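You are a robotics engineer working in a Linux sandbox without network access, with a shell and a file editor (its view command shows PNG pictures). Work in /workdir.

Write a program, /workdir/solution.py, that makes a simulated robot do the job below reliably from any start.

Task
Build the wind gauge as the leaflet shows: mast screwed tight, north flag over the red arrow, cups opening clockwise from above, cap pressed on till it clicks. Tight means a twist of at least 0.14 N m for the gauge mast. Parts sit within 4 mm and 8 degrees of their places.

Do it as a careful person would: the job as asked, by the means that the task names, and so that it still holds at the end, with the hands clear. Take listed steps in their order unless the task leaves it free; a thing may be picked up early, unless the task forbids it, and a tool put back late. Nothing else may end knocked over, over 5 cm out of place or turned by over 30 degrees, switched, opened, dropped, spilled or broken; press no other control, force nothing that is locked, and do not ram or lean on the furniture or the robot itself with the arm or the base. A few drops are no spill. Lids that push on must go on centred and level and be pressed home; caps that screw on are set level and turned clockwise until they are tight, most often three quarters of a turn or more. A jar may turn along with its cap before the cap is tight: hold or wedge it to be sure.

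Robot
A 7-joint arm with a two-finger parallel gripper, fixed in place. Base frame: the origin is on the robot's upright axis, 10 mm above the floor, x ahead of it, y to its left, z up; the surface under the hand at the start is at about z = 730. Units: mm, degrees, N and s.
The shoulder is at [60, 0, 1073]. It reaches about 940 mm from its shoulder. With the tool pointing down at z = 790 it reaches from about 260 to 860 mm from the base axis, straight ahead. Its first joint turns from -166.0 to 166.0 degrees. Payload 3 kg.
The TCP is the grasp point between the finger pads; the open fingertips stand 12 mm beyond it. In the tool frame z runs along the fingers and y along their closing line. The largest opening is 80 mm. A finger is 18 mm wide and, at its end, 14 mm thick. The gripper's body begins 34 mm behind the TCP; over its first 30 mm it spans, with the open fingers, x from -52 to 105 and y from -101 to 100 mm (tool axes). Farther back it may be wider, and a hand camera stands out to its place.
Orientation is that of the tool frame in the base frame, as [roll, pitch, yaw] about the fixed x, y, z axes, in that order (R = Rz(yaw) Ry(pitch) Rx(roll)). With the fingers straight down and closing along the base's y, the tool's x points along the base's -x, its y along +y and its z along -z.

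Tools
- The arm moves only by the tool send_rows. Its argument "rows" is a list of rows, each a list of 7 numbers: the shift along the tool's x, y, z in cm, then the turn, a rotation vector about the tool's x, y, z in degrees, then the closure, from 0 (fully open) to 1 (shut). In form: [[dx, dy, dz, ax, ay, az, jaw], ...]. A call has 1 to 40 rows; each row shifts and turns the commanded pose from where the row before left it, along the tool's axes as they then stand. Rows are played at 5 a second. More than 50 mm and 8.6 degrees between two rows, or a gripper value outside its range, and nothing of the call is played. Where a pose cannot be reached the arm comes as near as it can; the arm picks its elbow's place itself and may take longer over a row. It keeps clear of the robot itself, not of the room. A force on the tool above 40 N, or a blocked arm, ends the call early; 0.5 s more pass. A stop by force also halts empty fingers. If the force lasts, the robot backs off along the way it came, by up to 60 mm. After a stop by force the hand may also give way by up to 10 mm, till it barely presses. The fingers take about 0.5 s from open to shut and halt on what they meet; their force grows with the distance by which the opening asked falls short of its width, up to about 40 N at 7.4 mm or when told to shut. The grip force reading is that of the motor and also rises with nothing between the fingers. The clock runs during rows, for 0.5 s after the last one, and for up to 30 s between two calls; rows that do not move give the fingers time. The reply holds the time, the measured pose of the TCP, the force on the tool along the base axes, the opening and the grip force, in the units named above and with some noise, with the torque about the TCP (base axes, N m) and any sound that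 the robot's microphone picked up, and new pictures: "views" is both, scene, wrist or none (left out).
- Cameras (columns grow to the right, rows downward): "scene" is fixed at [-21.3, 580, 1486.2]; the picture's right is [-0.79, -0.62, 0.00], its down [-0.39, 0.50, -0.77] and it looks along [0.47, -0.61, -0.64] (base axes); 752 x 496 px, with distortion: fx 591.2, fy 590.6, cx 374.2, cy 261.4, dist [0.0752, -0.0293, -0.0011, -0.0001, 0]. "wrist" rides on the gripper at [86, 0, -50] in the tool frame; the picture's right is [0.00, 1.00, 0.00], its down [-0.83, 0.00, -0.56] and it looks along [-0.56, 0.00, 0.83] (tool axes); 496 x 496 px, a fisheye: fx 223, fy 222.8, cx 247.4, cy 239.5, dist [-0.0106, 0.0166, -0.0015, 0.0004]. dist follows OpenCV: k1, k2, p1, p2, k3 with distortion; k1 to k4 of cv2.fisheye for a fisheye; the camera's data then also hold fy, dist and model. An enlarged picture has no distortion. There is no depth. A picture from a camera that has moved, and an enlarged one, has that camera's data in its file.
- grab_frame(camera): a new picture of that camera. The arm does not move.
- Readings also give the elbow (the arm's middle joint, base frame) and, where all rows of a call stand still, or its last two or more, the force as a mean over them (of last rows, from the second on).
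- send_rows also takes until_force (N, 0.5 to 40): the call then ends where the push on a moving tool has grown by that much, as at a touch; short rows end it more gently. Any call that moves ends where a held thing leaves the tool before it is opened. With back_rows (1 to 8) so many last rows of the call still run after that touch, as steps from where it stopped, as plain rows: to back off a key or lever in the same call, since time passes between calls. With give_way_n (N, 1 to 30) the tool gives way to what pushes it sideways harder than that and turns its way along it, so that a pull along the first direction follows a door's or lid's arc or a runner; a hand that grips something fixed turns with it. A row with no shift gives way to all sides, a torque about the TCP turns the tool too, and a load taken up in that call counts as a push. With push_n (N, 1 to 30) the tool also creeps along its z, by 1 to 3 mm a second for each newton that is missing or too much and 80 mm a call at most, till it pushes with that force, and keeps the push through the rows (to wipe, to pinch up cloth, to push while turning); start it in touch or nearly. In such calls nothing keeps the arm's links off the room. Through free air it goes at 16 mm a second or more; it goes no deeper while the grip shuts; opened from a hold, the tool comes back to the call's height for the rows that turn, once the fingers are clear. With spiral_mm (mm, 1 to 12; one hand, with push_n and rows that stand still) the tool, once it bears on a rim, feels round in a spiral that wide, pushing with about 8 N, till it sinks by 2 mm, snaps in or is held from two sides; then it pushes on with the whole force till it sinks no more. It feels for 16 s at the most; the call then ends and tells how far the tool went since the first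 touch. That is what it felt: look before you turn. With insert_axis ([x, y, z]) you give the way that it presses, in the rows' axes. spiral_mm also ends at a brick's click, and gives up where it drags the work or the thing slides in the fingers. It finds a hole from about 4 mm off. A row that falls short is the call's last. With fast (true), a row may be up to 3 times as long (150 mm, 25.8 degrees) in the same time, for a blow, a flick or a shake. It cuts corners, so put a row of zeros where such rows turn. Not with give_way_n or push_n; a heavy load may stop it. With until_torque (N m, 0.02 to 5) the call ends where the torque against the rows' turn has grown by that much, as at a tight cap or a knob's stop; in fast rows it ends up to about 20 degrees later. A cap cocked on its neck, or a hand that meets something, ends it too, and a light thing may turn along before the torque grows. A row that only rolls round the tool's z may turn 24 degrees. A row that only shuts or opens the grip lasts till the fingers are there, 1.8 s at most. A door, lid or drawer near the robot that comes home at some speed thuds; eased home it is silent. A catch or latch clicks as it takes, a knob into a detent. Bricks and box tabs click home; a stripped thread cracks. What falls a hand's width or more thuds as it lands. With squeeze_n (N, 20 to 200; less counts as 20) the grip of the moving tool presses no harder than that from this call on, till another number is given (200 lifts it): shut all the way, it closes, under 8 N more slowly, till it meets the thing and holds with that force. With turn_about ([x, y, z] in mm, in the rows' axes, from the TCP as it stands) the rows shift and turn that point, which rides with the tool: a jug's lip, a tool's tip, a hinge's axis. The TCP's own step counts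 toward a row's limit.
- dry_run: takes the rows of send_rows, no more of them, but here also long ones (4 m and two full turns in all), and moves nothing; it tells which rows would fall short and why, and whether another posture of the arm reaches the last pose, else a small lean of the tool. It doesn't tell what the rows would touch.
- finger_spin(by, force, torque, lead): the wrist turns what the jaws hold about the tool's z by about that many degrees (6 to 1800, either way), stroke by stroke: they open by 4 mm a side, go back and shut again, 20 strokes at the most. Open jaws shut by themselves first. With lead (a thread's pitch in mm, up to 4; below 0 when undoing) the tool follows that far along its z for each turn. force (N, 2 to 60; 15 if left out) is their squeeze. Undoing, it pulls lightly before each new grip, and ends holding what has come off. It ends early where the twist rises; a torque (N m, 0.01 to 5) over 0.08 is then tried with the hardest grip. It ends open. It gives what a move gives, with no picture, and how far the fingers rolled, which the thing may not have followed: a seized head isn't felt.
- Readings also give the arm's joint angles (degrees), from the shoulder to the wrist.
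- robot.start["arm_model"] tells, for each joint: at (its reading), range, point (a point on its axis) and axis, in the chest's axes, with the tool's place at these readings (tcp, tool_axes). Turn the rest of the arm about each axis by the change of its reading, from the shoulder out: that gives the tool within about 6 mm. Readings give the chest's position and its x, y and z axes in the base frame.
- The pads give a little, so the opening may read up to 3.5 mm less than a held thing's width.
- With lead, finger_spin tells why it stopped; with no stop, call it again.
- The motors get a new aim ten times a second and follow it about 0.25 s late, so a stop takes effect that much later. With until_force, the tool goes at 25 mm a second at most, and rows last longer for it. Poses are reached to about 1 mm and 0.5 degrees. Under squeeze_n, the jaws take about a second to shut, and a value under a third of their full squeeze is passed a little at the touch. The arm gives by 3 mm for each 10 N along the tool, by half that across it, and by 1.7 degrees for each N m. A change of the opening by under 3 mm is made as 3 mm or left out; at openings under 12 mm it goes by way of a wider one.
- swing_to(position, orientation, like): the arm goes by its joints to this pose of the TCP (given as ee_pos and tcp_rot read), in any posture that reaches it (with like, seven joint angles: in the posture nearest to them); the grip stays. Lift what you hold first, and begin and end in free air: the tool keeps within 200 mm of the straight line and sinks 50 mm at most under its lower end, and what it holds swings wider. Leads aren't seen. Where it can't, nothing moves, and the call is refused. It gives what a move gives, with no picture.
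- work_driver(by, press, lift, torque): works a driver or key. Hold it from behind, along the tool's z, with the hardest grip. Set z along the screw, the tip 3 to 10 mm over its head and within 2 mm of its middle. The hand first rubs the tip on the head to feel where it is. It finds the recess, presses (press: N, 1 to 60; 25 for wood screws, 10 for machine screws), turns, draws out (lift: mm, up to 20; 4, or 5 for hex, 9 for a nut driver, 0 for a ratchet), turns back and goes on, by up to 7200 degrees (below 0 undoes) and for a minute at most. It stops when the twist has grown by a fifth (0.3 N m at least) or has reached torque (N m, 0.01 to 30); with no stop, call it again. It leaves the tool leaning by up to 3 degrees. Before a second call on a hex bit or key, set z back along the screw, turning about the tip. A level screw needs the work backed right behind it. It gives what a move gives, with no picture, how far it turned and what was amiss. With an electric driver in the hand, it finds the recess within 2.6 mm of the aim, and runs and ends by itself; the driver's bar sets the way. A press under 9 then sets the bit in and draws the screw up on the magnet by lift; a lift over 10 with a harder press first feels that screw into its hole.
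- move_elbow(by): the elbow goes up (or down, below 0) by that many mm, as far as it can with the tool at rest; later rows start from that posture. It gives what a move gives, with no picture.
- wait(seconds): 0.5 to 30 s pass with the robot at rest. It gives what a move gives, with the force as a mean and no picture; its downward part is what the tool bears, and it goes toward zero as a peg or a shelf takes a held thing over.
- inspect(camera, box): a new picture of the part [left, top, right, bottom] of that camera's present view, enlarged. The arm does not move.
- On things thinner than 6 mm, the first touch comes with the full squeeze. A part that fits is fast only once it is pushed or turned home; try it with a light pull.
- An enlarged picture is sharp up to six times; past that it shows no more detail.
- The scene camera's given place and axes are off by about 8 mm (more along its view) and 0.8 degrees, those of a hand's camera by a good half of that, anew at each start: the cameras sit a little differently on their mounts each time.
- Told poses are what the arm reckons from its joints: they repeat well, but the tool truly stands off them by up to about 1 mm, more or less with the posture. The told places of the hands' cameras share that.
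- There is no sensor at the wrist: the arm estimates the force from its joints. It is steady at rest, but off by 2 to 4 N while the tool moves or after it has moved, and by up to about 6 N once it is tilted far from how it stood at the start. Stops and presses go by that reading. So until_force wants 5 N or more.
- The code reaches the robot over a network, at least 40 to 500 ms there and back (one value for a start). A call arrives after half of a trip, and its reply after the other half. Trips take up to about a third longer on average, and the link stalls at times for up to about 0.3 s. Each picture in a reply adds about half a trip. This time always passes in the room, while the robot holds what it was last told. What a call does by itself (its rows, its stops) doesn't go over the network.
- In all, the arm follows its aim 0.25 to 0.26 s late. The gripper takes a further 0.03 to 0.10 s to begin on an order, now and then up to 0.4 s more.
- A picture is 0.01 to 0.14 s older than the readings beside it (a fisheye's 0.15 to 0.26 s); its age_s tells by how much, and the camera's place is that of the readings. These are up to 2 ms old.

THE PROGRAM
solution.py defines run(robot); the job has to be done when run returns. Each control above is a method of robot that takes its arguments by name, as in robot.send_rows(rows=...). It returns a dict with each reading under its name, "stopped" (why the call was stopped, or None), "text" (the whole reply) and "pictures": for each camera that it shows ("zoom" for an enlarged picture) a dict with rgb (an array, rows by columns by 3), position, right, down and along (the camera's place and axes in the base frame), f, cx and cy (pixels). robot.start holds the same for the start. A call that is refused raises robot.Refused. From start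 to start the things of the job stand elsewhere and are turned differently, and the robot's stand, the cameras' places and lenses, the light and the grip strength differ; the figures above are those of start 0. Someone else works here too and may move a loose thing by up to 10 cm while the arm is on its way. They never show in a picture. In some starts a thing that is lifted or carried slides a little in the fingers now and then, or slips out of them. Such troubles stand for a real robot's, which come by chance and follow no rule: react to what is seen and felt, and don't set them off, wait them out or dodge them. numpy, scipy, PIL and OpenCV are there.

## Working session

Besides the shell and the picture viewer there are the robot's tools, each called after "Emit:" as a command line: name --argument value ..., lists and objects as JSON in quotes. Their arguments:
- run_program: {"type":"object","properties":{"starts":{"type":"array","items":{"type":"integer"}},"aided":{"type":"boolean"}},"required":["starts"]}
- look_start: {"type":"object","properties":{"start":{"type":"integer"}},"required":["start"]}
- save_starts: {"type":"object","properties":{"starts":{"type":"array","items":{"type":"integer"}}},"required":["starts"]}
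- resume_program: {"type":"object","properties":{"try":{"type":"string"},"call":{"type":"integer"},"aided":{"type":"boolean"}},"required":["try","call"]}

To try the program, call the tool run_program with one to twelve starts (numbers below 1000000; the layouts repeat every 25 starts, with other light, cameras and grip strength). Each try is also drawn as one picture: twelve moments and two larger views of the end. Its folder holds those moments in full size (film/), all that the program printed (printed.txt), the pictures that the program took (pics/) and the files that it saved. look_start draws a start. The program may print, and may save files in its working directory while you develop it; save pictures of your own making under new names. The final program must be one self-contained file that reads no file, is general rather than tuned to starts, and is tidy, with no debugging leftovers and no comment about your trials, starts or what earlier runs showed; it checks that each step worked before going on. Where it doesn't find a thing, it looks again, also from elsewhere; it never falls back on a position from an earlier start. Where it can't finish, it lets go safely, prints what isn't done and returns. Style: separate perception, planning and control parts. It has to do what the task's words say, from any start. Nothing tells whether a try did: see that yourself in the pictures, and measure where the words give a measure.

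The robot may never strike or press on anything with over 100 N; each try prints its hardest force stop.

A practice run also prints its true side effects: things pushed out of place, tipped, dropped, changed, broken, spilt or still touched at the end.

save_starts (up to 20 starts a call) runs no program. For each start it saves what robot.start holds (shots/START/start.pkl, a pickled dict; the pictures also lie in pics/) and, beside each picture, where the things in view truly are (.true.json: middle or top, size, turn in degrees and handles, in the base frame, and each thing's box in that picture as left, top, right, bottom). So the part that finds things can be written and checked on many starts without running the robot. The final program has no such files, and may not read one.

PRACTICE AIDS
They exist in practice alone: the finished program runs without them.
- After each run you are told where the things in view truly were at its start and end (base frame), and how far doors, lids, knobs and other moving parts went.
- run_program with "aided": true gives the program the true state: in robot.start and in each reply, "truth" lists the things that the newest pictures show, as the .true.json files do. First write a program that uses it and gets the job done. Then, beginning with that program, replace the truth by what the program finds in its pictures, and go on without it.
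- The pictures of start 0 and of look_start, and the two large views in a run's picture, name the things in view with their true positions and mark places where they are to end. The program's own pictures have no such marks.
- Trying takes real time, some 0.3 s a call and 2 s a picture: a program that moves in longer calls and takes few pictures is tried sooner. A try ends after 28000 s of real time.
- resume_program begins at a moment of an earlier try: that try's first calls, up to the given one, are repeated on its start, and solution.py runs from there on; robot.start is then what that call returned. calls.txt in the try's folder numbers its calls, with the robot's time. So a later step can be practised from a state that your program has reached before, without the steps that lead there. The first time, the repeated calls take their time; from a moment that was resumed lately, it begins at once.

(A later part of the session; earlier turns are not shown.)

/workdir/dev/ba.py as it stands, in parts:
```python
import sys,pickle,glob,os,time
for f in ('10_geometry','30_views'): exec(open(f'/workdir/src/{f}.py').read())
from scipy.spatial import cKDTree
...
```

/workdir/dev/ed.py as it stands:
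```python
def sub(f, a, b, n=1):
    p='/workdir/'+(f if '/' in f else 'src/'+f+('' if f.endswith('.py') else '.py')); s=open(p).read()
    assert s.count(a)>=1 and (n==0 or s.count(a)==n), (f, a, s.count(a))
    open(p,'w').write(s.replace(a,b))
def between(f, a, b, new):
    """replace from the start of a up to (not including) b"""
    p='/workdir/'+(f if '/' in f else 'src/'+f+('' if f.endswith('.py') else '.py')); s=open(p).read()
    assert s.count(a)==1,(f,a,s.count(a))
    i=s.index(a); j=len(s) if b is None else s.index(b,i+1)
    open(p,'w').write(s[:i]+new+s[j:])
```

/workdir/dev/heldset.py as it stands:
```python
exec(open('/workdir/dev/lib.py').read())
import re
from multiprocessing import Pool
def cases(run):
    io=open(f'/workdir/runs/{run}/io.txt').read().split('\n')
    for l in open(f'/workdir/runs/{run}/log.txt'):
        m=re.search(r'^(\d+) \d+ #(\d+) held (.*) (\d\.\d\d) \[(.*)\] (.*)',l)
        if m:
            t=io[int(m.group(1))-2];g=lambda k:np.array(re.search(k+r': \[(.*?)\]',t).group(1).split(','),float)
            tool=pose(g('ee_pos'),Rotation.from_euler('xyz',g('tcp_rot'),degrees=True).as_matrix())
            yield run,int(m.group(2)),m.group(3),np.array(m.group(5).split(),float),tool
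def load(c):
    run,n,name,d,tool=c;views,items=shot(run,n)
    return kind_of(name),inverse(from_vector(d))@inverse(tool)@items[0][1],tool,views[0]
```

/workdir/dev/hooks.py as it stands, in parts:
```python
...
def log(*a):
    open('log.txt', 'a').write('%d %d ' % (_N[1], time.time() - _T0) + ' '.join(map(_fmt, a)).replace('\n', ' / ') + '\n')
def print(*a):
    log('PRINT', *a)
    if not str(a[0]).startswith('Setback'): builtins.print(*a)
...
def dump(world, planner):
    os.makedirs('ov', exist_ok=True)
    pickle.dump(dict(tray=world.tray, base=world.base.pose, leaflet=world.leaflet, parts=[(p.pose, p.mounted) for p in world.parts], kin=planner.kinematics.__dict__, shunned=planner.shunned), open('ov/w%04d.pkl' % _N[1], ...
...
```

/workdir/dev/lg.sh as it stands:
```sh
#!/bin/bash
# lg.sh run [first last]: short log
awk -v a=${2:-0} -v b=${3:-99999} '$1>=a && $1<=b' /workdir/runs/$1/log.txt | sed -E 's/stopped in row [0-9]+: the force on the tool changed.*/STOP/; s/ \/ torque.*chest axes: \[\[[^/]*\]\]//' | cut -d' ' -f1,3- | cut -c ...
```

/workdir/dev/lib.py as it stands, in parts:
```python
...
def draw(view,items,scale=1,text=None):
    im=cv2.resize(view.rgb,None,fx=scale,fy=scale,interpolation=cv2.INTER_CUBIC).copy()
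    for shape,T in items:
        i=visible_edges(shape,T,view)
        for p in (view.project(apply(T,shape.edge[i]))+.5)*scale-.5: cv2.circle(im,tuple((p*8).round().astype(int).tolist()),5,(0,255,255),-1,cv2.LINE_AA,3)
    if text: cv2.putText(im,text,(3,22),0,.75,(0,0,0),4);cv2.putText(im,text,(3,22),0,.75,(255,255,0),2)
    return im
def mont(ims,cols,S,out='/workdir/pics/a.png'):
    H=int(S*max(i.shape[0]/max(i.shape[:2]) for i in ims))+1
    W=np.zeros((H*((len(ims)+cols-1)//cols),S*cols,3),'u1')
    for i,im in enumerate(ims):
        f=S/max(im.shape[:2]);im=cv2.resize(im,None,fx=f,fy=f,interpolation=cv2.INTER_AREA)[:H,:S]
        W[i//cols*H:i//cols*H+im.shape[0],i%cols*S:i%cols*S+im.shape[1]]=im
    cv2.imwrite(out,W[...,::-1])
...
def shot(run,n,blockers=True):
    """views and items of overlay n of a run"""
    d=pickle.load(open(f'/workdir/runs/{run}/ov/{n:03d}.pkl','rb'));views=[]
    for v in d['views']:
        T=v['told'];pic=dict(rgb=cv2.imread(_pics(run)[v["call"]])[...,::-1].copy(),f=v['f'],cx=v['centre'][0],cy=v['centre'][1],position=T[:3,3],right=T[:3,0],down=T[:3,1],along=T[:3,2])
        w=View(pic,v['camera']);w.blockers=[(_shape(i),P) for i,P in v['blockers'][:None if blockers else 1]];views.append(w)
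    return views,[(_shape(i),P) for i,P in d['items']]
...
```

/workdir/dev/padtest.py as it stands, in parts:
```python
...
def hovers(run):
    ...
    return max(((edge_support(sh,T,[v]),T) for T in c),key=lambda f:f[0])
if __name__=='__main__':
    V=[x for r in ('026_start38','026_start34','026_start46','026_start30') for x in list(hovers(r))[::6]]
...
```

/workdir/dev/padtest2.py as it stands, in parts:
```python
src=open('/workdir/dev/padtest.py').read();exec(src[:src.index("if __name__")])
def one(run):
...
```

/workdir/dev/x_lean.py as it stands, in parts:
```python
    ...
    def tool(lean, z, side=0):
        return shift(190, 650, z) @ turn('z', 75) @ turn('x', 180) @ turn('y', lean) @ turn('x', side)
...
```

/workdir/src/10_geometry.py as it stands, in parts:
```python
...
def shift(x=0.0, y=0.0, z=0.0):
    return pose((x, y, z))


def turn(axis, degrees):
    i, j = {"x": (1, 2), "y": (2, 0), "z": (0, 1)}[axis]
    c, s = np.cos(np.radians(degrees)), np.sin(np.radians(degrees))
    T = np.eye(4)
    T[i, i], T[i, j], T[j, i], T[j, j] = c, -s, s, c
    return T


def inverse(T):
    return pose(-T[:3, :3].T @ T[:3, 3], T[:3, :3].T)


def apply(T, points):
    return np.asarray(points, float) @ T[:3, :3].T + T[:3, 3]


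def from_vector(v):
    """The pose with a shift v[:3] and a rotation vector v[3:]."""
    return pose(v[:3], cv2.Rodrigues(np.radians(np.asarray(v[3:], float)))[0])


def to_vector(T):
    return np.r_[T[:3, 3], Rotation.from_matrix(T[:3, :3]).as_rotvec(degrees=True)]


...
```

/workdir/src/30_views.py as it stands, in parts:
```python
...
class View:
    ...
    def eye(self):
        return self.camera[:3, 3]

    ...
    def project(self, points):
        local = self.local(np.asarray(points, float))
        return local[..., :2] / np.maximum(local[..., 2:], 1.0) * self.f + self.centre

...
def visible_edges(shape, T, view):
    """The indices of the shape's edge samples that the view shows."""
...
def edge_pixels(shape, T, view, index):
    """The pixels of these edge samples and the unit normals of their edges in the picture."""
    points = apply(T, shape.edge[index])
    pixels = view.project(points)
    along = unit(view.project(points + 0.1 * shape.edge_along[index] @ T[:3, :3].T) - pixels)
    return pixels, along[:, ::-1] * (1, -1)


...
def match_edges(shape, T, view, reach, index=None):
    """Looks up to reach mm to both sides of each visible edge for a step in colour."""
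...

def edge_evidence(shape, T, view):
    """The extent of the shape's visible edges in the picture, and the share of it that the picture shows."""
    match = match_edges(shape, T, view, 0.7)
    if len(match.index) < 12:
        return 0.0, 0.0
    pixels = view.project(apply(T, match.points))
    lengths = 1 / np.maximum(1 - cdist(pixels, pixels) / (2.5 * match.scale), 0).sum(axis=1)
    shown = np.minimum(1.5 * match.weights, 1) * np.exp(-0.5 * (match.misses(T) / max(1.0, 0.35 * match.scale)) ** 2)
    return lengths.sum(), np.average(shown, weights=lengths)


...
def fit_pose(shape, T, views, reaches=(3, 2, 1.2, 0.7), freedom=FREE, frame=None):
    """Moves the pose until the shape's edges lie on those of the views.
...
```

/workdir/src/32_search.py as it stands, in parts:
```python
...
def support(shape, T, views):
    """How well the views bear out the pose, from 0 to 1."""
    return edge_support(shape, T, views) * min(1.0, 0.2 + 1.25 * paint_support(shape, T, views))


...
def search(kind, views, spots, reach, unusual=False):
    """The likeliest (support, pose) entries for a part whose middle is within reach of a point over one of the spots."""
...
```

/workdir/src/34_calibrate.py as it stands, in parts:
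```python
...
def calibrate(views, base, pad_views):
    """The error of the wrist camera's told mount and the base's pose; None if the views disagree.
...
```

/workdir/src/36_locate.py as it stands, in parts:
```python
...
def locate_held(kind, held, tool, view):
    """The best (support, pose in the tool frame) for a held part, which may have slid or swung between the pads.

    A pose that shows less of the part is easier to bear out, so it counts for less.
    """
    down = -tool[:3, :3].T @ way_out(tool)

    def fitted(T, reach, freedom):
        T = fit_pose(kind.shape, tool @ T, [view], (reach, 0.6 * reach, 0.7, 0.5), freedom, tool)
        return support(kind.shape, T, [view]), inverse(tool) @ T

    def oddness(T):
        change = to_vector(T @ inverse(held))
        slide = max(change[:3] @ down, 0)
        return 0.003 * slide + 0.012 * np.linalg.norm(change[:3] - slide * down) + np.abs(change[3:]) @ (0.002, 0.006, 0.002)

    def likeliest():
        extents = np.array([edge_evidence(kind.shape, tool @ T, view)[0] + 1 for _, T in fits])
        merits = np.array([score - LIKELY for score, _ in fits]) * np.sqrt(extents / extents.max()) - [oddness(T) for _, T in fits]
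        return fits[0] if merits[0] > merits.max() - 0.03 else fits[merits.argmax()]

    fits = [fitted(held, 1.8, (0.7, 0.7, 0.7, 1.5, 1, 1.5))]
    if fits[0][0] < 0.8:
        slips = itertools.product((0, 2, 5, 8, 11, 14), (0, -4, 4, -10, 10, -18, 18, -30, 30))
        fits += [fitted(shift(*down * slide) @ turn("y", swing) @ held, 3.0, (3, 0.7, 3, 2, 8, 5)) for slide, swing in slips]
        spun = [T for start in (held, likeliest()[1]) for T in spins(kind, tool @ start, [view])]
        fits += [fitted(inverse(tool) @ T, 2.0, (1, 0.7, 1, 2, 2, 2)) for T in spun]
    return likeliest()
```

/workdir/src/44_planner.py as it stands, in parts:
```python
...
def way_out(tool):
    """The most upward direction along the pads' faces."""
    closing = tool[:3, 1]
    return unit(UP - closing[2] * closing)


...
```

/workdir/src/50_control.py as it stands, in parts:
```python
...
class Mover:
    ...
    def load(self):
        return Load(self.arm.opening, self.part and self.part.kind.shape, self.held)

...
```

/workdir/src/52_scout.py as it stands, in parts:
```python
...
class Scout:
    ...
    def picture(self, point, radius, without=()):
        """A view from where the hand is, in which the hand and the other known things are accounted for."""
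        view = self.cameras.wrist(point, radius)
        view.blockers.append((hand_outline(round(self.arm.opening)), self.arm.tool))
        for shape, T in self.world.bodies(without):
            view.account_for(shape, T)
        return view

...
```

View /workdir/pics/a.png

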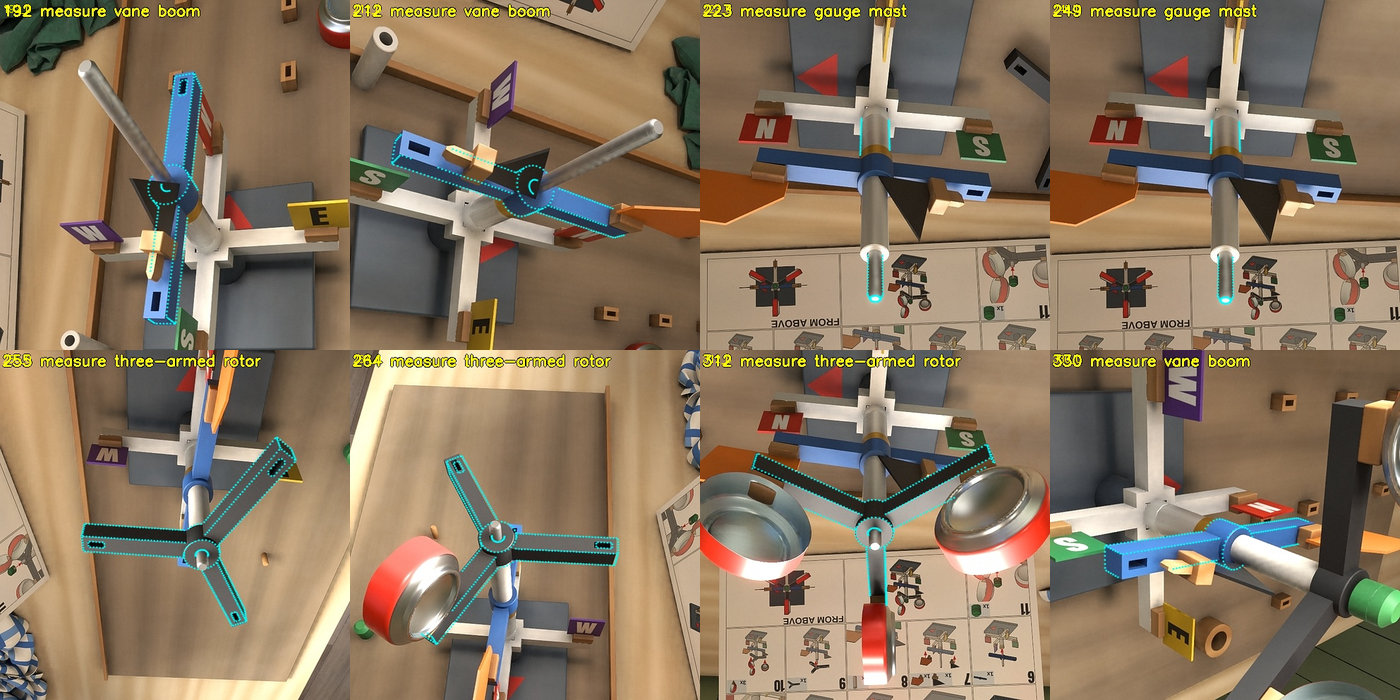

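```bash
cd /workdir && for r in "1360 1482" "1570 1700"; do dev/lg.sh 026_start38 $r | grep -E "enter|home|down" | sed -E 's/\] \[.*//' | tr '\n' ';'; echo; done;  dev/lg.sh 026_start34 825 916 | grep -E "enter|held" | sed -E 's/\] \[.*//' | tr '\n' ';'; echo; for d in runs/026_start*; do echo -n "${d: -2}: "; awk '/PLAN/{if(n>2) printf "%s(%d)@%d ",name,n,c; n=0; name=$4" "$5; c=$1} / enter /{n++} END{if(n>2) printf "%s(%d)@%d",name,n,c; print ""}' $d/log.txt; done
```

```text
1370 enter [-0.4 -0.3 -0.8;1376 enter [0.1 0.8 0.6;1382 enter [-0.6 0.5 -0.6;1388 enter [-0.1 -0.4 0.8;1394 enter [0.1 0.5 1.1;1400 enter [-0.3 -0.1 0.8;1406 enter [0.4 0.1 0.6;1412 enter [0.2 0.2 0.6;1418 enter [-0.3 0.4 0.8;1424 enter [0.4 0.5 1;1430 enter [-0 -0.1 1;1472 enter [-0.7 -0.4 -7.6;1473 down [-0.6 -0.2 2.7;1474 home [-0.3 0.2 1.2;
1576 enter [0.3 0.5 -5.1;1584 enter [0.6 0.2 -4.9;1591 enter [0.4 -0.4 -4.9;1598 enter [0.4 0.2 -4.3;1605 enter [0.4 0.3 -5;1612 enter [0.1 0.2 -5;1619 enter [0.8 0.4 -4.2;1626 enter [0.3 0.1 -4.6;1633 enter [0.3 0.1 -4.6;1640 enter [0.4 0.2 -5;1648 enter [-0 -0 -4.5;1692 enter [-0 -0.2 -13.7;1696 home [-0.2 0.4 -1.6;
843 #124 held south flag 0.78 [-0.8 -0.7 -1.2 0 7.3 -0.1] 1.50;849 #125 held south flag 0.49 [-0 -0.1 -0 -0 -0 0.1] 1.50;852 enter [0.5 -0.4 1.4;855 #127 held south flag 0.52 [-0.6 0.1 -0.3 0 2.1 0] 1.50;859 enter [0.3 0.1 1.9;862 #129 held south flag 0.69 [-0.1 -0.1 -0 0 -0 -0] 1.50;865 enter [0.4 0.2 2.1;868 #131 held south flag 0.71 [-0 0 0 0 -0 -0] 1.50;871 enter [0 -0.4 2.2;874 #133 held south flag 0.78 [-0 -0.2 0 0 -0 -0] 1.50;877 enter [0.5 -0.1 1.9;880 #135 held south flag 0.65 [-0 0.3 -0 -0 -0 0] 1.50;883 enter [-0.3 -0 2.3;886 #137 held south flag 0.66 [-0.1 -0.1 -0 -0.1 -0 0] 1.50;889 enter [0.4 -0 2.4;892 #139 held south flag 0.56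 [-0 -0.1 0 0 -0 0.1] 1.50;895 enter [0.8 0.2 2.6;898 #141 held south flag 0.79 [-0.4 0.2 0.1 0 -1.4 -0.1] 1.50;902 enter [-0.1 0.4 2.7;905 #143 held south flag 0.62 [0 0.2 0 -0 0 0.1] 1.50;908 enter [0.1 -0.3 2.4;911 #145 held south flag 0.66 [-0.8 -0.4 -0.3 -0 2.1 -0.1] 1.50;915 enter [0.3 0.6 2.2;
25: south flag(3)@411 wind cup(4)@1290 
29: 
30: 
31: three-armed rotor(9)@881 
33: 
34: west flag(5)@746 south flag(11)@825 three-armed rotor(3)@1390 wind cup(5)@1505 mast cap(11)@1712 mast cap(11)@1819 mast cap(11)@1923 mast cap(11)@2026 
35: 
38: south flag(3)@223 west flag(4)@426 east flag(4)@563 brass bearing(4)@686 vane tail(11)@918 three-armed rotor(11)@1343 wind cup(11)@1548 
39: vane pointer(5)@754 
42: 
46: compass cross(5)@130 vane boom(4)@745 
49: south flag(5)@546 
```

```bash
cd /workdir && cat > dev/probes.py <<'EOF'
import re,glob,sys,numpy as np
from scipy.spatial.transform import Rotation
for d in [d for r in sys.argv[2:] for d in sorted(glob.glob(f'/workdir/runs/{r}_start*'))]:
    io=open(d+'/io.txt').read().split('\n');g=lambda c,k:np.array(re.search(k+r': \[(.*?)\]',io[c-1]).group(1).split(','),float)
    cur=[];name=''
    def flush(final):
        if len(cur)>=2 and re.search(sys.argv[1],name):
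            R=Rotation.from_euler('xyz',g(cur[0][0],'tcp_rot'),degrees=True).as_matrix();y=R[:2,1]/np.linalg.norm(R[:2,1]);x=np.array([-y[1],y[0]])
            ref=g(final or cur[0][0],'ee_pos')
            print(d[-11:],name,cur[0][0],'OK' if final else 'FAIL',' '.join('(%.1f %.1f|%.1f)'%((g(c,'ee_pos')-ref)[:2]@x,(g(c,'ee_pos')-ref)[:2]@y,s) for c,s in cur))
        cur.clear()
    for l in open(d+'/log.txt'):
        w=l.split();c=int(w[0])
        if w[2]=='PLAN': flush(None);name=w[4]
        if w[2]=='enter': cur.append((c,-float(w[5].strip(']'))))
        if w[2]=='home': flush(c)
EOF
python3 dev/probes.py 'rotor|boom|bearing|sleeve|mast|cross' 025 026 | cut -c1-260;  python3 dev/probes.py 'flag|cup|pointer|tail' 026 | cut -c1-260
```

```text
025_start28 boom 772 OK (-1.8 -0.5|3.7) (-0.4 -0.3|7.5)
025_start36 cross 92 OK (0.3 0.9|1.6) (0.5 -0.4|6.9)
025_start36 boom 684 OK (-0.1 -0.1|2.1) (-0.8 1.8|0.5) (0.5 -0.1|6.9)
025_start38 bearing 1075 OK (2.0 0.7|1.1) (-0.1 0.1|7.4)
025_start45 cross 117 OK (0.8 -0.5|1.0) (0.1 -0.3|6.1)
026_start31 cross 119 OK (-1.1 -0.6|1.3) (0.6 -0.4|6.4)
026_start31 rotor 908 OK (0.7 0.8|2.4) (0.6 0.8|2.7) (2.9 1.0|0.8) (0.7 -2.1|1.3) (-0.2 2.6|1.1) (-2.0 -0.4|0.8) (2.4 -0.6|0.9) (1.8 3.2|1.2) (-0.3 0.1|7.0)
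026_start34 rotor 1416 OK (-0.4 2.2|-0.4) (0.4 2.9|-0.5) (-0.4 0.7|7.2)
026_start38 bearing 713 OK (2.8 0.4|2.0) (2.2 -0.4|2.2) (2.2 2.0|2.2) (-0.4 0.1|7.1)
026_start38 rotor 1370 FAIL (0.0 0.0|0.8) (-1.0 1.6|-0.6) (-0.6 -0.5|0.6) (1.5 0.6|-0.8) (-2.4 -0.4|-1.1) (0.1 -2.5|-0.8) (-0.3 3.1|-0.6) (1.9 -1.4|-0.6) (-2.0 -1.8|-0.8) (-3.2 2.6|-1.0) (1.6 1.9|-1.0)
026_start46 cross 155 OK (1.0 -0.3|1.9) (1.3 -0.3|1.6) (1.1 -1.2|1.1) (2.7 1.0|0.3) (0.0 0.1|6.1)
026_start46 boom 771 OK (-0.2 2.4|2.2) (0.7 2.7|1.2) (1.5 1.6|1.1) (-0.5 1.1|7.4)
026_start25 flag 437 OK (0.7 -0.1|1.0) (0.5 -1.5|1.0) (-0.3 0.5|12.3)
026_start25 cup 1317 OK (2.1 3.0|11.8) (-13.4 3.0|13.3) (0.6 1.8|4.3) (-0.3 -0.1|12.4)
026_start30 tail 776 OK (-2.4 -1.9|5.6) (-0.0 -0.4|12.4)
026_start34 flag 450 OK (1.2 1.2|-0.2) (0.9 -0.0|12.6)
026_start34 flag 572 OK (0.1 1.4|1.2) (0.5 0.1|11.5)
026_start34 flag 772 OK (-0.5 2.3|-0.5) (-0.5 3.5|-0.5) (1.3 1.9|-0.6) (-2.6 1.7|-0.8) (-0.1 0.3|11.9)
026_start34 flag 852 FAIL (0.0 0.0|-1.4) (2.0 -1.0|-1.9) (0.8 -1.1|-2.1) (2.2 1.4|-2.2) (3.5 -1.0|-1.9) (-0.6 0.1|-2.3) (1.9 -3.0|-2.4) (4.9 2.1|-2.6) (1.0 2.2|-2.7) (-0.3 -2.6|-2.4) (6.3 -0.7|-2.2)
026_start34 flag 1048 OK (0.8 2.0|-0.7) (-0.1 -0.1|11.6)
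026_start34 cup 1532 OK (-1.9 0.1|6.0) (0.5 -0.9|5.7) (1.8 1.8|5.4) (0.2 1.1|5.5) (0.1 -0.4|13.9)
026_start38 flag 249 OK (1.2 0.5|3.3) (1.8 1.0|3.2) (0.0 -0.3|12.9)
026_start38 flag 452 OK (2.5 -0.2|0.1) (2.7 0.0|-0.2) (-0.4 -2.0|-0.2) (0.1 -0.1|13.0)
026_start38 flag 589 OK (1.3 0.6|2.7) (-0.1 1.6|2.7) (2.5 1.8|2.8) (-0.2 -0.5|5.2)
026_start38 tail 945 FAIL (0.0 0.0|3.1) (1.8 0.4|3.3) (0.3 1.4|3.2) (-1.3 0.4|2.5) (1.5 1.5|2.8) (1.7 -0.5|2.5) (2.7 1.1|2.5) (-1.0 4.0|2.9) (3.9 3.3|2.3) (1.1 5.4|2.3) (-0.5 -0.3|1.6)
026_start38 cup 1576 FAIL (0.0 0.0|5.1) (-1.7 0.9|4.9) (-3.1 0.8|4.9) (0.2 0.2|4.3) (-2.2 -2.2|5.0) (-1.8 2.5|5.0) (-4.0 -1.0|4.2) (-4.2 1.5|4.6) (-0.2 -2.5|4.6) (-1.8 1.8|5.0) (-4.3 3.3|4.5)
026_start38 cup 1746 OK (-5.4 -1.6|6.2) (-0.2 -0.6|12.3)
026_start39 pointer 782 OK (-3.2 1.9|2.3) (-2.2 0.6|2.7) (-1.7 -0.8|2.2) (-3.7 -0.3|2.1) (0.2 0.2|12.6)
026_start39 cup 1095 OK (1.7 -0.5|3.4) (0.8 0.0|13.8)
026_start42 cup 1080 OK (-0.6 -0.2|5.8) (0.2 -0.2|12.7)
026_start46 flag 114 OK (0.5 -1.0|1.0) (0.0 0.0|12.9)
026_start46 cup 1150 OK (1.4 0.4|5.9) (-0.4 -0.1|12.1)
026_start49 flag 572 OK (1.1 -0.9|-0.1) (1.5 -2.1|0.1) (-0.6 -0.7|2.4) (0.1 -2.3|1.3) (1.6 -1.4|7.6)
```

```bash
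cd /workdir && cat > dev/newcal.py <<'EOF'
src=open('/workdir/dev/padtest.py').read();exec(src[:src.index("if __name__")])
def newcal(run):
    f=f'/tmp/newcal_{run}.pkl'
    if not os.path.exists(f):
        views,items=shot(run,1)
        for v in views: v.camera=v.told
        H=[(v,np.eye(4),o) for v,o in hovers(run) if 30<o<60][:5]
        pickle.dump(calibrate(views,items[0][1],H)[0],open(f,'wb'))
    return pickle.load(open(f,'rb'))
EOF
cat > /tmp/v.py <<'EOF'
exec(open('/workdir/dev/newcal.py').read())
ims=[]
for r,n in (('026_start38',150),('026_start34',124),('026_start34',125),('026_start39',None)):
    c=[c for c in cases(r) if c[1]==n or n is None and 'pointer' in c[2]][0];kind,held,tool,view=load(c);view.camera=view.told@newcal(r)
    s,T=locate_held(kind,held,tool,view);print(c[1],c[3],s,to_vector(T@inverse(held)))
    h,w=view.rgb.shape[:2];cut=lambda im:im[:,im.shape[1]//2-150:im.shape[1]//2+150]
    ims+=[cut(draw(view,[],2)),cut(draw(view,[(kind.shape,tool@T)],2))]
H=min(i.shape[0] for i in ims);cv2.imwrite('/workdir/pics/a.png',cv2.resize(np.hstack([i[:H] for i in ims]),None,fx=.65,fy=.65,interpolation=cv2.INTER_AREA)[...,::-1])
EOF
python3 /tmp/v.py; dev/lg.sh 026_start34 812 852;  dev/lg.sh 026_start39 754 783
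```

```text
150 [ -0.6   0.2   1.6   0.1 -11.1   0. ] 0.9066309161773604 [ 0.03 -0.3   0.03  0.04 -0.02 -0.13]
124 [-0.8 -0.7 -1.2  0.   7.3 -0.1] 0.7918483270822112 [-0.81 -0.01 -1.07  0.06  8.79  0.13]
125 [-0.  -0.1 -0.  -0.  -0.   0.1] 0.47902696094612596 [ 0.03  0.62  0.03  0.08 -0.    0.22]
111 [-0.2 -0.3 -0.4 -0.  -0.9  0.1] 0.8559000073075061 [-0.16 -0.01 -0.5   0.13 -0.91  0.26]
813 #119 measure west flag 0.48 [-0.7 0.5 1.4 -0.3 -0.3 0.4]
813 MOUNTED west flag True [0.9 1.4 0.6]
819 #120 measure holder 0.97 [0.1 -0.1 0.2 0 -0 0]
825 #121 measure south flag 0.87 [-0.3 0.4 -0.1 -0.2 -0.1 -0.1]
825 PLAN south flag -> compass cross h1 c0.8 -5>-4 tcp[-0.3 -0 33]
832 #122 measure compass cross 0.91 [0.2 -0.2 0.3 -0 -0.1 -0]
837 #123 hover south flag 0.80 [-0.4 -1 -0 -0 -0 -0.3]
840 shut 1.50 1.60 [-0.2 0.2 -0.3 -0.2 -0.2 -0.1]
843 #124 held south flag 0.78 [-0.8 -0.7 -1.2 0 7.3 -0.1] 1.50
849 #125 held south flag 0.49 [-0 -0.1 -0 -0 -0 0.1] 1.50
849 #126 carrier compass cross 0.78 [-0.4 -0.8 -0.1 -0 -0 0.1]
851 align [-0.5 0.1 2.8] 0.13 [-0.8 -0.1 -1.5]
852 enter [0.5 -0.4 1.4] [-0.4 1 -1.2] STOP
754 #108 examine vane pointer 0.88
754 PLAN vane pointer -> vane boom h0 c0.7 +0>+0 tcp[1 0 27]
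760 #109 measure vane boom 0.93 [0 0 0.2 0.2 0.1 0.1]
765 #110 hover vane pointer 0.83 [-0.4 0.2 0 0.1 0 0]
768 shut 1.60 1.60 [0.1 0.2 0.4 -0.3 -0.2 0.4]
771 #111 held vane pointer 0.85 [-0.2 -0.3 -0.4 -0 -0.9 0.1] 1.60
777 #112 held vane pointer 0.79 [-0.7 -0.1 -0.7 0 3.2 -0.1] 1.60
778 #113 carrier vane boom 0.78 [0.1 -0.1 0 0.1 0.4 0.7]
781 align [-0.7 0.7 3.3] 0.28 [0.6 -0.2 1.6]
782 enter [1.2 0 -2.3] [0.8 0 3.7] STOP
```

View /workdir/pics/a.png

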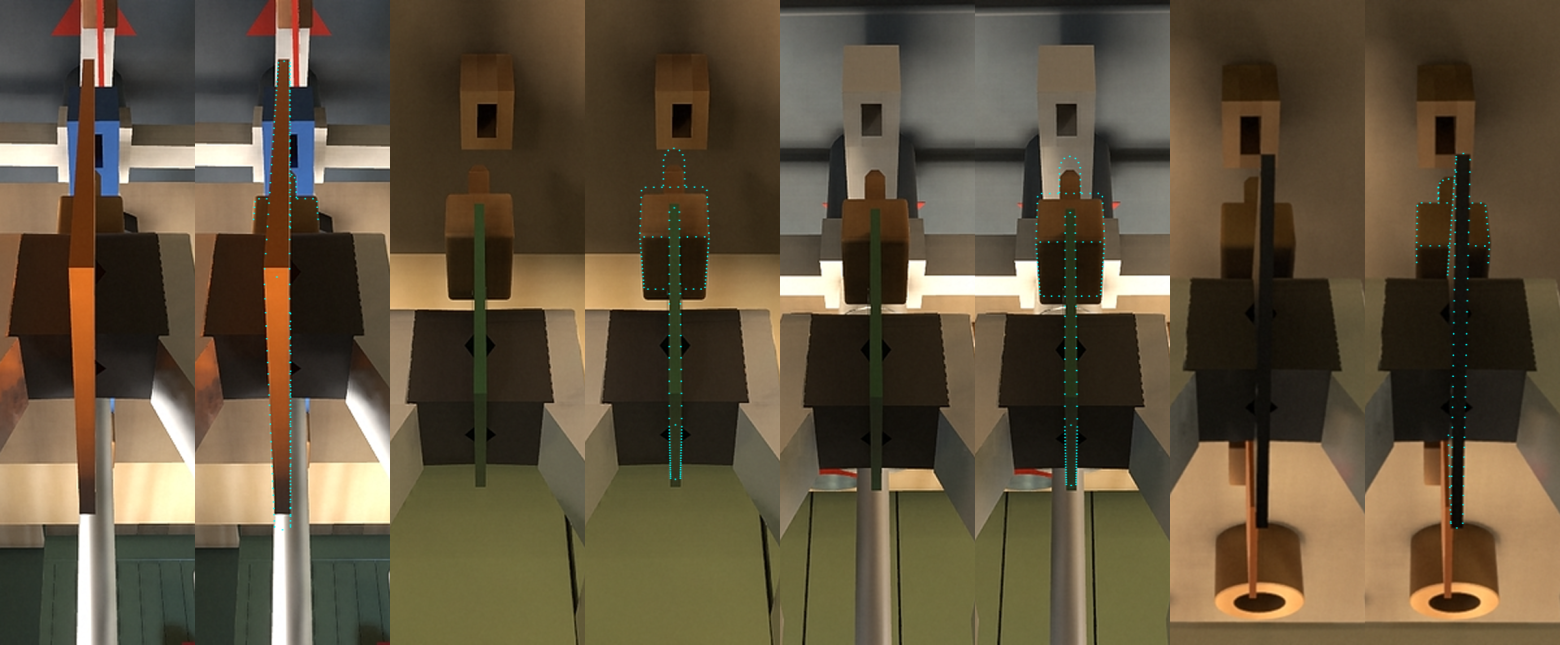

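```bash
cd /workdir && cat > /tmp/e.py <<'EOF'
exec(open('/workdir/dev/ed.py').read())
between('30_views','def edge_evidence(','    pixels = view.project(apply(T, match.points))','''def crosswise_edges(shape, T, view):
    """The indices of the visible edge samples that run from left to right in the picture."""
    index = visible_edges(shape, T, view)
    return index[np.abs(edge_pixels(shape, T, view, index)[1][:, 1]) > 0.6]


def edge_evidence(shape, T, view, index=None):
    """The extent of the shape's visible edges in the picture, and the share of it that the picture shows."""
    match = match_edges(shape, T, view, 0.7, index)
    if len(match.index) < (12 if index is None else 3):
        return 0.0, 0.0
''')
sub('36_locate','''        return support(kind.shape, T, [view]), inverse(tool) @ T
''','''        crosswise = edge_evidence(kind.shape, T, view, crosswise_edges(kind.shape, T, view))[1]
        return (support(kind.shape, T, [view]) + crosswise) / 2, inverse(tool) @ T
''')
sub('36_locate','''    A pose that shows less of the part is easier to bear out, so it counts for less.
''','''    Such slips show in the crosswise edges, so these count for more. A pose that shows
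    less of the part is easier to bear out, so it counts for less.
''')
EOF
python3 /tmp/e.py; cat > dev/heldtest6.py <<'EOF'
exec(open('/workdir/dev/newcal.py').read())
def chains(run):
    """first two held fits of each grip"""
    shuts=[];cs={c[1]:c for c in cases(run)};cur=None
    for l in open(f'/workdir/runs/{run}/log.txt'):
        w=l.split()
        if w[2]=='shut': cur=dict(c=[],n=0,ok=False);shuts.append(cur)
        elif w[2][0]=='#' and w[3]=='held' and cur['n']==0: cur['c'].append(cs[int(w[2][1:])])
        elif w[2]=='enter': cur['n']+=1
        elif w[2]=='home': cur['ok']=True
    return [s for s in shuts if s['n'] and s['c']]
def one(run):
    out=[]
    for s in chains(run):
        held=None;sc=[]
        for c in s['c']:
            kind,h,tool,view=load(c);old=from_vector(c[3])@h
            D=inverse(tool)@view.told@newcal(run)@inverse(view.camera)@tool;view.camera=view.told@newcal(run)
            if held is None: held=h0=shift(D[0,3],0,D[2,3])@h
            score,held=locate_held(kind,held,tool,view);sc.append(score)
        tip=(0,0,kind.shape.low[2]);d=apply(held,tip)-apply(D@old,tip)
        out.append((run,c[1],kind.name,sc,d,s['n'],s['ok'],to_vector(held@inverse(h0)),tool@held))
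    return out
if __name__=='__main__':
    runs=[os.path.basename(d) for r in sys.argv[1:] for d in sorted(glob.glob(f'/workdir/runs/{r}_start*'))]
    res=[x for o in Pool(2).map(one,runs,1) for x in o];pickle.dump(res,open('/tmp/held6.pkl','wb'))
    for r,n,k,sc,d,m,ok,ch,T in res:
        if np.linalg.norm(d[[0,2]])>1.5 or m>3: print(r[1:3],r[-2:],n,k,'%.2f'%min(sc),'diff',d.round(1),'probes',m,ok,'slip',ch[[0,2,4]].round(1))
    print(len(res),np.percentile([min(r[3]) for r in res],(0,2,10,50)))
EOF
time python3 dev/heldtest6.py 025 026
```

```text
25 25 102 vane boom 0.82 diff [-16.1   0.3 -16.9] probes 1 True slip [-0.1  0.2  0.2]
25 25 125 vane boom 0.52 diff [-16.9  -0.5 -31.4] probes 1 True slip [-0.1  0.  -0.1]
25 26 112 vane pointer 0.70 diff [-0.5 -0.2 -1.9] probes 1 True slip [-1.7 -1.9  1.9]
25 27 50 south flag 0.74 diff [-1.3 -0.   1.3] probes 1 True slip [-1.   1.2 -0.4]
25 27 111 brass bearing 0.83 diff [ 2.3 -0.3 -1.5] probes 1 True slip [0.2 0.3 0.1]
25 27 177 wind cup 0.65 diff [-1.8  0.7  1.3] probes 1 True slip [-1.2  1.1 -0.7]
25 27 200 wind cup 0.54 diff [-0.3 -6.1  2.4] probes 11 False slip [-0.9  1.1 -0.2]
25 27 228 wind cup 0.63 diff [-0.4  0.4  0.3] probes 11 False slip [-0.3  0.5  0.5]
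25 27 254 wind cup 0.69 diff [-1.   0.3  1.3] probes 2 True slip [-1.  -0.1 -1. ]
25 28 68 west flag 0.92 diff [-2.1 -0.   2.2] probes 1 True slip [-0.9  1.6 -2.5]
25 28 100 brass bearing 0.90 diff [ 1.8  0.1 -1.6] probes 1 True slip [ 0.  -0.1  0. ]
25 32 23 compass cross 0.80 diff [-1.4 -0.2  0.8] probes 1 True slip [-0.  -0.3 -0.1]
25 32 179 mast cap 0.79 diff [ 1.6  0.1 -1.1] probes 1 True slip [ 1.4 -1.9 -0.6]
25 33 11 wind cup 0.64 diff [-2.5 12.5 -0.8] probes 2 True slip [-1.5  0.5  0.1]
25 33 45 south flag 0.84 diff [-1.3 -0.1  1.3] probes 1 True slip [-0.7  1.4 -0.4]
25 33 56 north flag 0.69 diff [-1.2 -0.  -6.4] probes 1 True slip [ 0.4  0.2 -1.7]
25 33 170 vane tail 0.71 diff [ 1.   0.2 -1.8] probes 1 True slip [  0.7   7.  -13.8]
25 36 65 east flag 0.64 diff [-1.   0.1  0.4] probes 10 True slip [ 0.5  0.5 -1.7]
25 36 100 brass bearing 0.85 diff [ 2.8  0.5 -2.1] probes 1 True slip [ 0.  -0.   0.1]
25 36 108 vane boom 0.81 diff [-2.3 -0.   1.1] probes 3 True slip [-0.4  0.9 -3.2]
25 36 178 wind cup 0.68 diff [-0.8  0.8  1.6] probes 2 True slip [ 0.8 -1.2 -1.1]
25 38 30 south flag 0.83 diff [ 2.5 -0.1 -1. ] probes 6 True slip [ 0.8 -2.1  0.1]
25 38 138 vane tail 0.80 diff [30.8 -1.7 10.8] probes 1 True slip [ 1.9  6.9 -1.7]
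25 38 162 brass bearing 0.83 diff [ 1.4 -0.1 -0.8] probes 2 True slip [ 1.1 -1.1  0.7]
25 38 192 vane pointer 0.61 diff [-1.7 -1.8 -2.5] probes 10 True slip [-1.7 -2.5  0.1]
25 38 279 wind cup 0.79 diff [-0.8  1.  -0.1] probes 5 True slip [ 0.6 -0.7  0. ]
25 39 101 brass bearing 0.80 diff [ 5.4 -0.6 -2.1] probes 1 False slip [0.3 0.4 0.1]
25 39 107 brass bearing 0.81 diff [ 1.9  0.1 -1.8] probes 1 True slip [0.1 0.1 0. ]
25 45 114 brass bearing 0.75 diff [ 1.9 -0.1 -1.5] probes 1 True slip [-1.9  0.3  2.6]
25 45 140 vane tail 0.73 diff [-0.6 -0.   1.9] probes 1 True slip [-0.7  2.1  0.2]
25 48 151 wind cup 0.66 diff [ 0.2  0.1 -0.2] probes 4 True slip [-1.3  0.2 -0.6]
25 48 167 wind cup 0.63 diff [-0.5 -9.  -0. ] probes 11 False slip [ 0.6 -0.7 -0.9]
26 25 52 south flag 0.70 diff [ 1.7 -0.  -0.7] probes 3 True slip [ 0.  -0.2 -0.1]
26 25 198 wind cup 0.71 diff [ 0.1 -0.  -0. ] probes 4 True slip [ 0.2 -0.7 -0.3]
26 31 137 three-armed rotor 0.80 diff [ 0. -0. -0.] probes 9 True slip [0.  0.4 0.2]
26 31 171 wind cup 0.64 diff [-1.3  0.6  1.3] probes 1 True slip [-0.7  1.3 -0.6]
26 34 108 west flag 0.79 diff [-0.9 -0.   0.4] probes 5 True slip [-1.1  0.2  0.2]
26 34 125 south flag 0.67 diff [-5.9 -0.   2.5] probes 11 False slip [-0.6  0.3 -0.3]
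26 34 251 wind cup 0.69 diff [ 0.7 -0.  -0.9] probes 5 True slip [-0.3  1.2 -0.1]
26 34 291 mast cap 0.58 diff [ 0.1 -0.  -0.1] probes 11 False slip [-0.7 -0.2  3.8]
26 34 317 mast cap 0.54 diff [ 1.  -0.1 -0.3] probes 11 False slip [ 0.2 -0.1  3.4]
26 34 343 mast cap 0.54 diff [ 1.1  0.1 -0.3] probes 11 False slip [-1.5  0.7  3.8]
26 34 369 mast cap 0.54 diff [-0.1 -0.1 -0. ] probes 11 False slip [-0.1 -0.  -0. ]
26 38 30 south flag 0.81 diff [ 2.   0.1 -0.9] probes 3 True slip [ 0.6 -1.8  0.1]
26 38 63 west flag 0.83 diff [ 0.1 -0.1 -0.1] probes 4 True slip [-0.1  0.2  0.2]
26 38 87 east flag 0.90 diff [ 0.5  0.1 -0.2] probes 4 True slip [-0.1 -0.4 -0.3]
26 38 110 brass bearing 0.72 diff [ 3.6  0.4 -0.6] probes 4 True slip [ 1.2 -0.4  0.4]
26 38 150 vane tail 0.88 diff [ 7.9 -1.4  1. ] probes 11 False slip [ 0.1 -0.7  0.1]
26 38 226 three-armed rotor 0.84 diff [ 0.1 -0.  -0. ] probes 11 False slip [ 1.3 -1.4  0. ]
26 38 270 wind cup 0.64 diff [0.1 0.1 1. ] probes 11 False slip [-0.3 -0.4  0.1]
26 39 112 vane pointer 0.77 diff [-1.3 -0.1  0.8] probes 5 True slip [-1.6 -0.2  1.4]
26 46 21 compass cross 0.94 diff [-0.  0.  0.] probes 5 True slip [0.2 0.3 0.1]
26 46 60 south flag 0.80 diff [-0.9 -0.   1.8] probes 1 True slip [-0.5  1.9  0.1]
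26 46 115 vane boom 0.78 diff [-0. -0.  0.] probes 4 True slip [-0.1 -0.1  0.1]
26 46 129 vane pointer 0.83 diff [-1.3 -0.   1.2] probes 1 True slip [-1.   0.6 -1.2]
26 49 78 south flag 0.51 diff [-0. -0.  0.] probes 5 True slip [ 2.  11.4 -1.3]
451 [0.41 0.58 0.65 0.8 ]
real	6m30.204s
user	12m13.656s
sys	0m10.563s
```

```bash
cd /workdir && cat > /tmp/v.py <<'EOF'
exec(open('/workdir/dev/newcal.py').read())
res=pickle.load(open('/tmp/held6.pkl','rb'));A=[];B=[]
for r,n in (('025_start25',102),('025_start25',125),('025_start38',138),('025_start33',56),('026_start49',78)):
    x=[x for x in res if x[:2]==(r,n)][0];views,items=shot(r,n);v=views[0];A.append(draw(v,items,1,'%s %d old'%(r[-2:],n)));v.camera=v.told@newcal(r);B.append(draw(v,[(items[0][0],x[-1])],1,'new'))
mont(A+B,5,310)
EOF
python3 /tmp/v.py
```

```text
(no output)
```

View /workdir/pics/a.png

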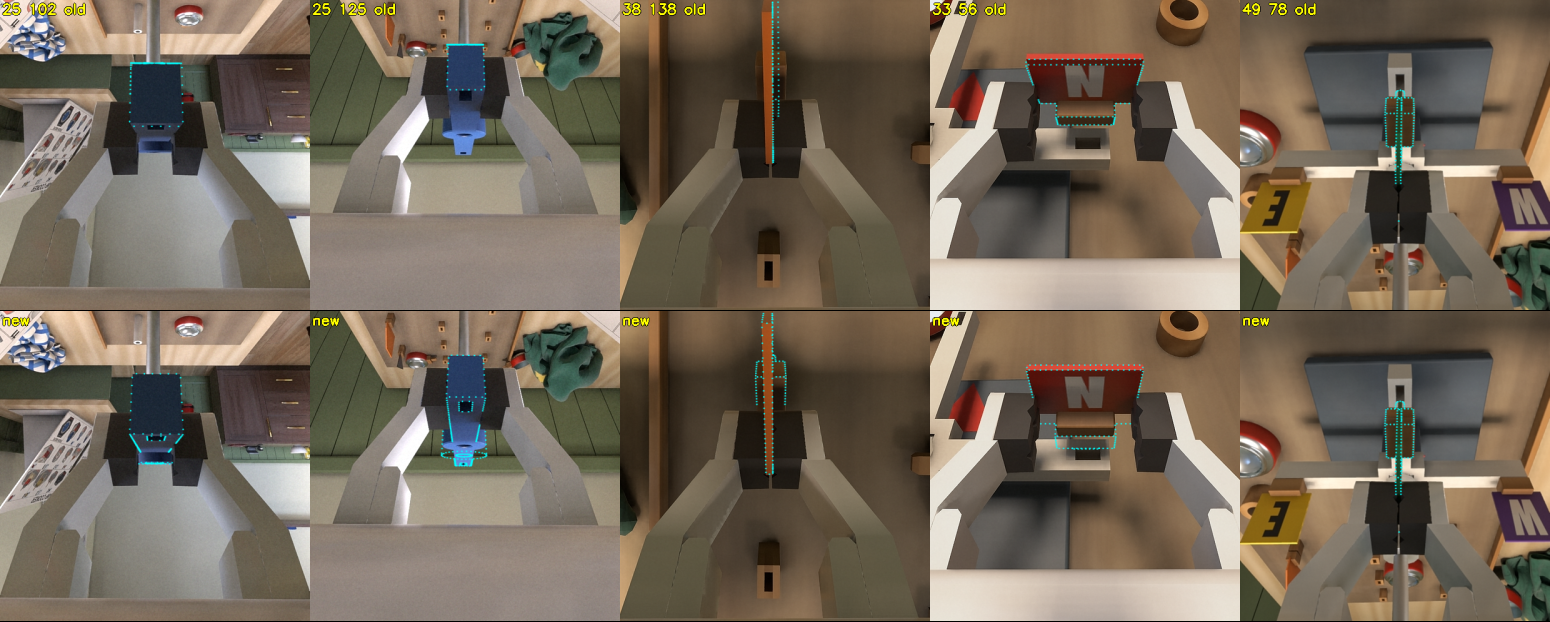

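```bash
cd /workdir && cat > /tmp/v.py <<'EOF'
exec(open('/workdir/dev/heldtest6.py').read().split("if __name__")[0])
ims=[]
for r,n in (('025_start25',125),('025_start33',56),('026_start49',78)):
    s=[s for s in chains(r) if s['c'][-1][1]==n][0]
    kind,held,tool,view=load(s['c'][0]);view.camera=view.told@newcal(r);held=locate_held(kind,held,tool,view)[1];ims.append(draw(view,[(kind.shape,tool@held)],1,'first'))
    _,_,tool,view=load(s['c'][-1]);view.camera=view.told@newcal(r)
    down=-tool[:3,:3].T@way_out(tool);print(down)
    def sc(T): return (support(kind.shape,T,[view]),edge_evidence(kind.shape,T,view,crosswise_edges(kind.shape,T,view))[1])
    out=[];t=time.time()
    for x in range(-6,7,2):
      for z in range(-6,15,2):
        for sw in range(-21,22,3):
            T=fit_pose(kind.shape,tool@shift(x,0,z)@turn('y',sw)@held,[view],(1.5,.8,.5),(1,.5,1,1.5,2,1.5),tool);out.append((sc(T),T))
    out.sort(key=lambda o:-sum(o[0]));print((time.time()-t)/len(out),np.array(sc(tool@held)))
    for s_,T in out[:4]: print(np.array(s_),to_vector(inverse(tool)@T@inverse(held)),edge_evidence(kind.shape,T,view)[0].round())
    ims.append(draw(view,[(kind.shape,out[0][1])],1,'best'))
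mont(ims,3,450)
EOF
python3 /tmp/v.py
```

```text
[0.17 0.   0.98]
0.01521659888230361 [0.51 0.19]
[0.75 0.69] [ 1.92 -0.04  5.93  0.03 21.71 -0.1 ] 27.0
[0.71 0.64] [ 0.68 -0.04  6.72  0.04 21.47 -0.11] 28.0
[0.64 0.61] [-0.28 -0.07  7.49 -0.   21.3  -0.19] 29.0
[0.62 0.53] [-0.07 -0.05  3.73  0.04 12.24 -0.06] 43.0
[-0.99  0.    0.17]
0.009515992697183187 [0.44 0.41]
[0.97 0.96] [-0.13  0.01  1.96  0.05  4.34 -0.05] 54.0
[0.96 0.95] [-0.05  0.01  1.96  0.06  4.7  -0.05] 53.0
[0.84 0.99] [ 2.17 -0.04  0.22  0.11  5.46 -0.03] 54.0
[0.8  0.92] [ 1.99 -0.04  0.24  0.11  4.9  -0.05] 54.0
[ 0.06 -0.    1.  ]
0.016508541685162168 [0.63 0.34]
[0.86 0.58] [  6.29   0.08   2.16   0.03 -11.26   0.44] 46.0
[0.83 0.55] [ 5.69  0.08  1.85  0.02 -9.79  0.45] 47.0
[0.84 0.52] [  5.89   0.06   3.93   0.07 -12.34   0.4 ] 45.0
[0.83 0.5 ] [  4.29   0.05   4.14   0.1  -11.24   0.34] 45.0
```

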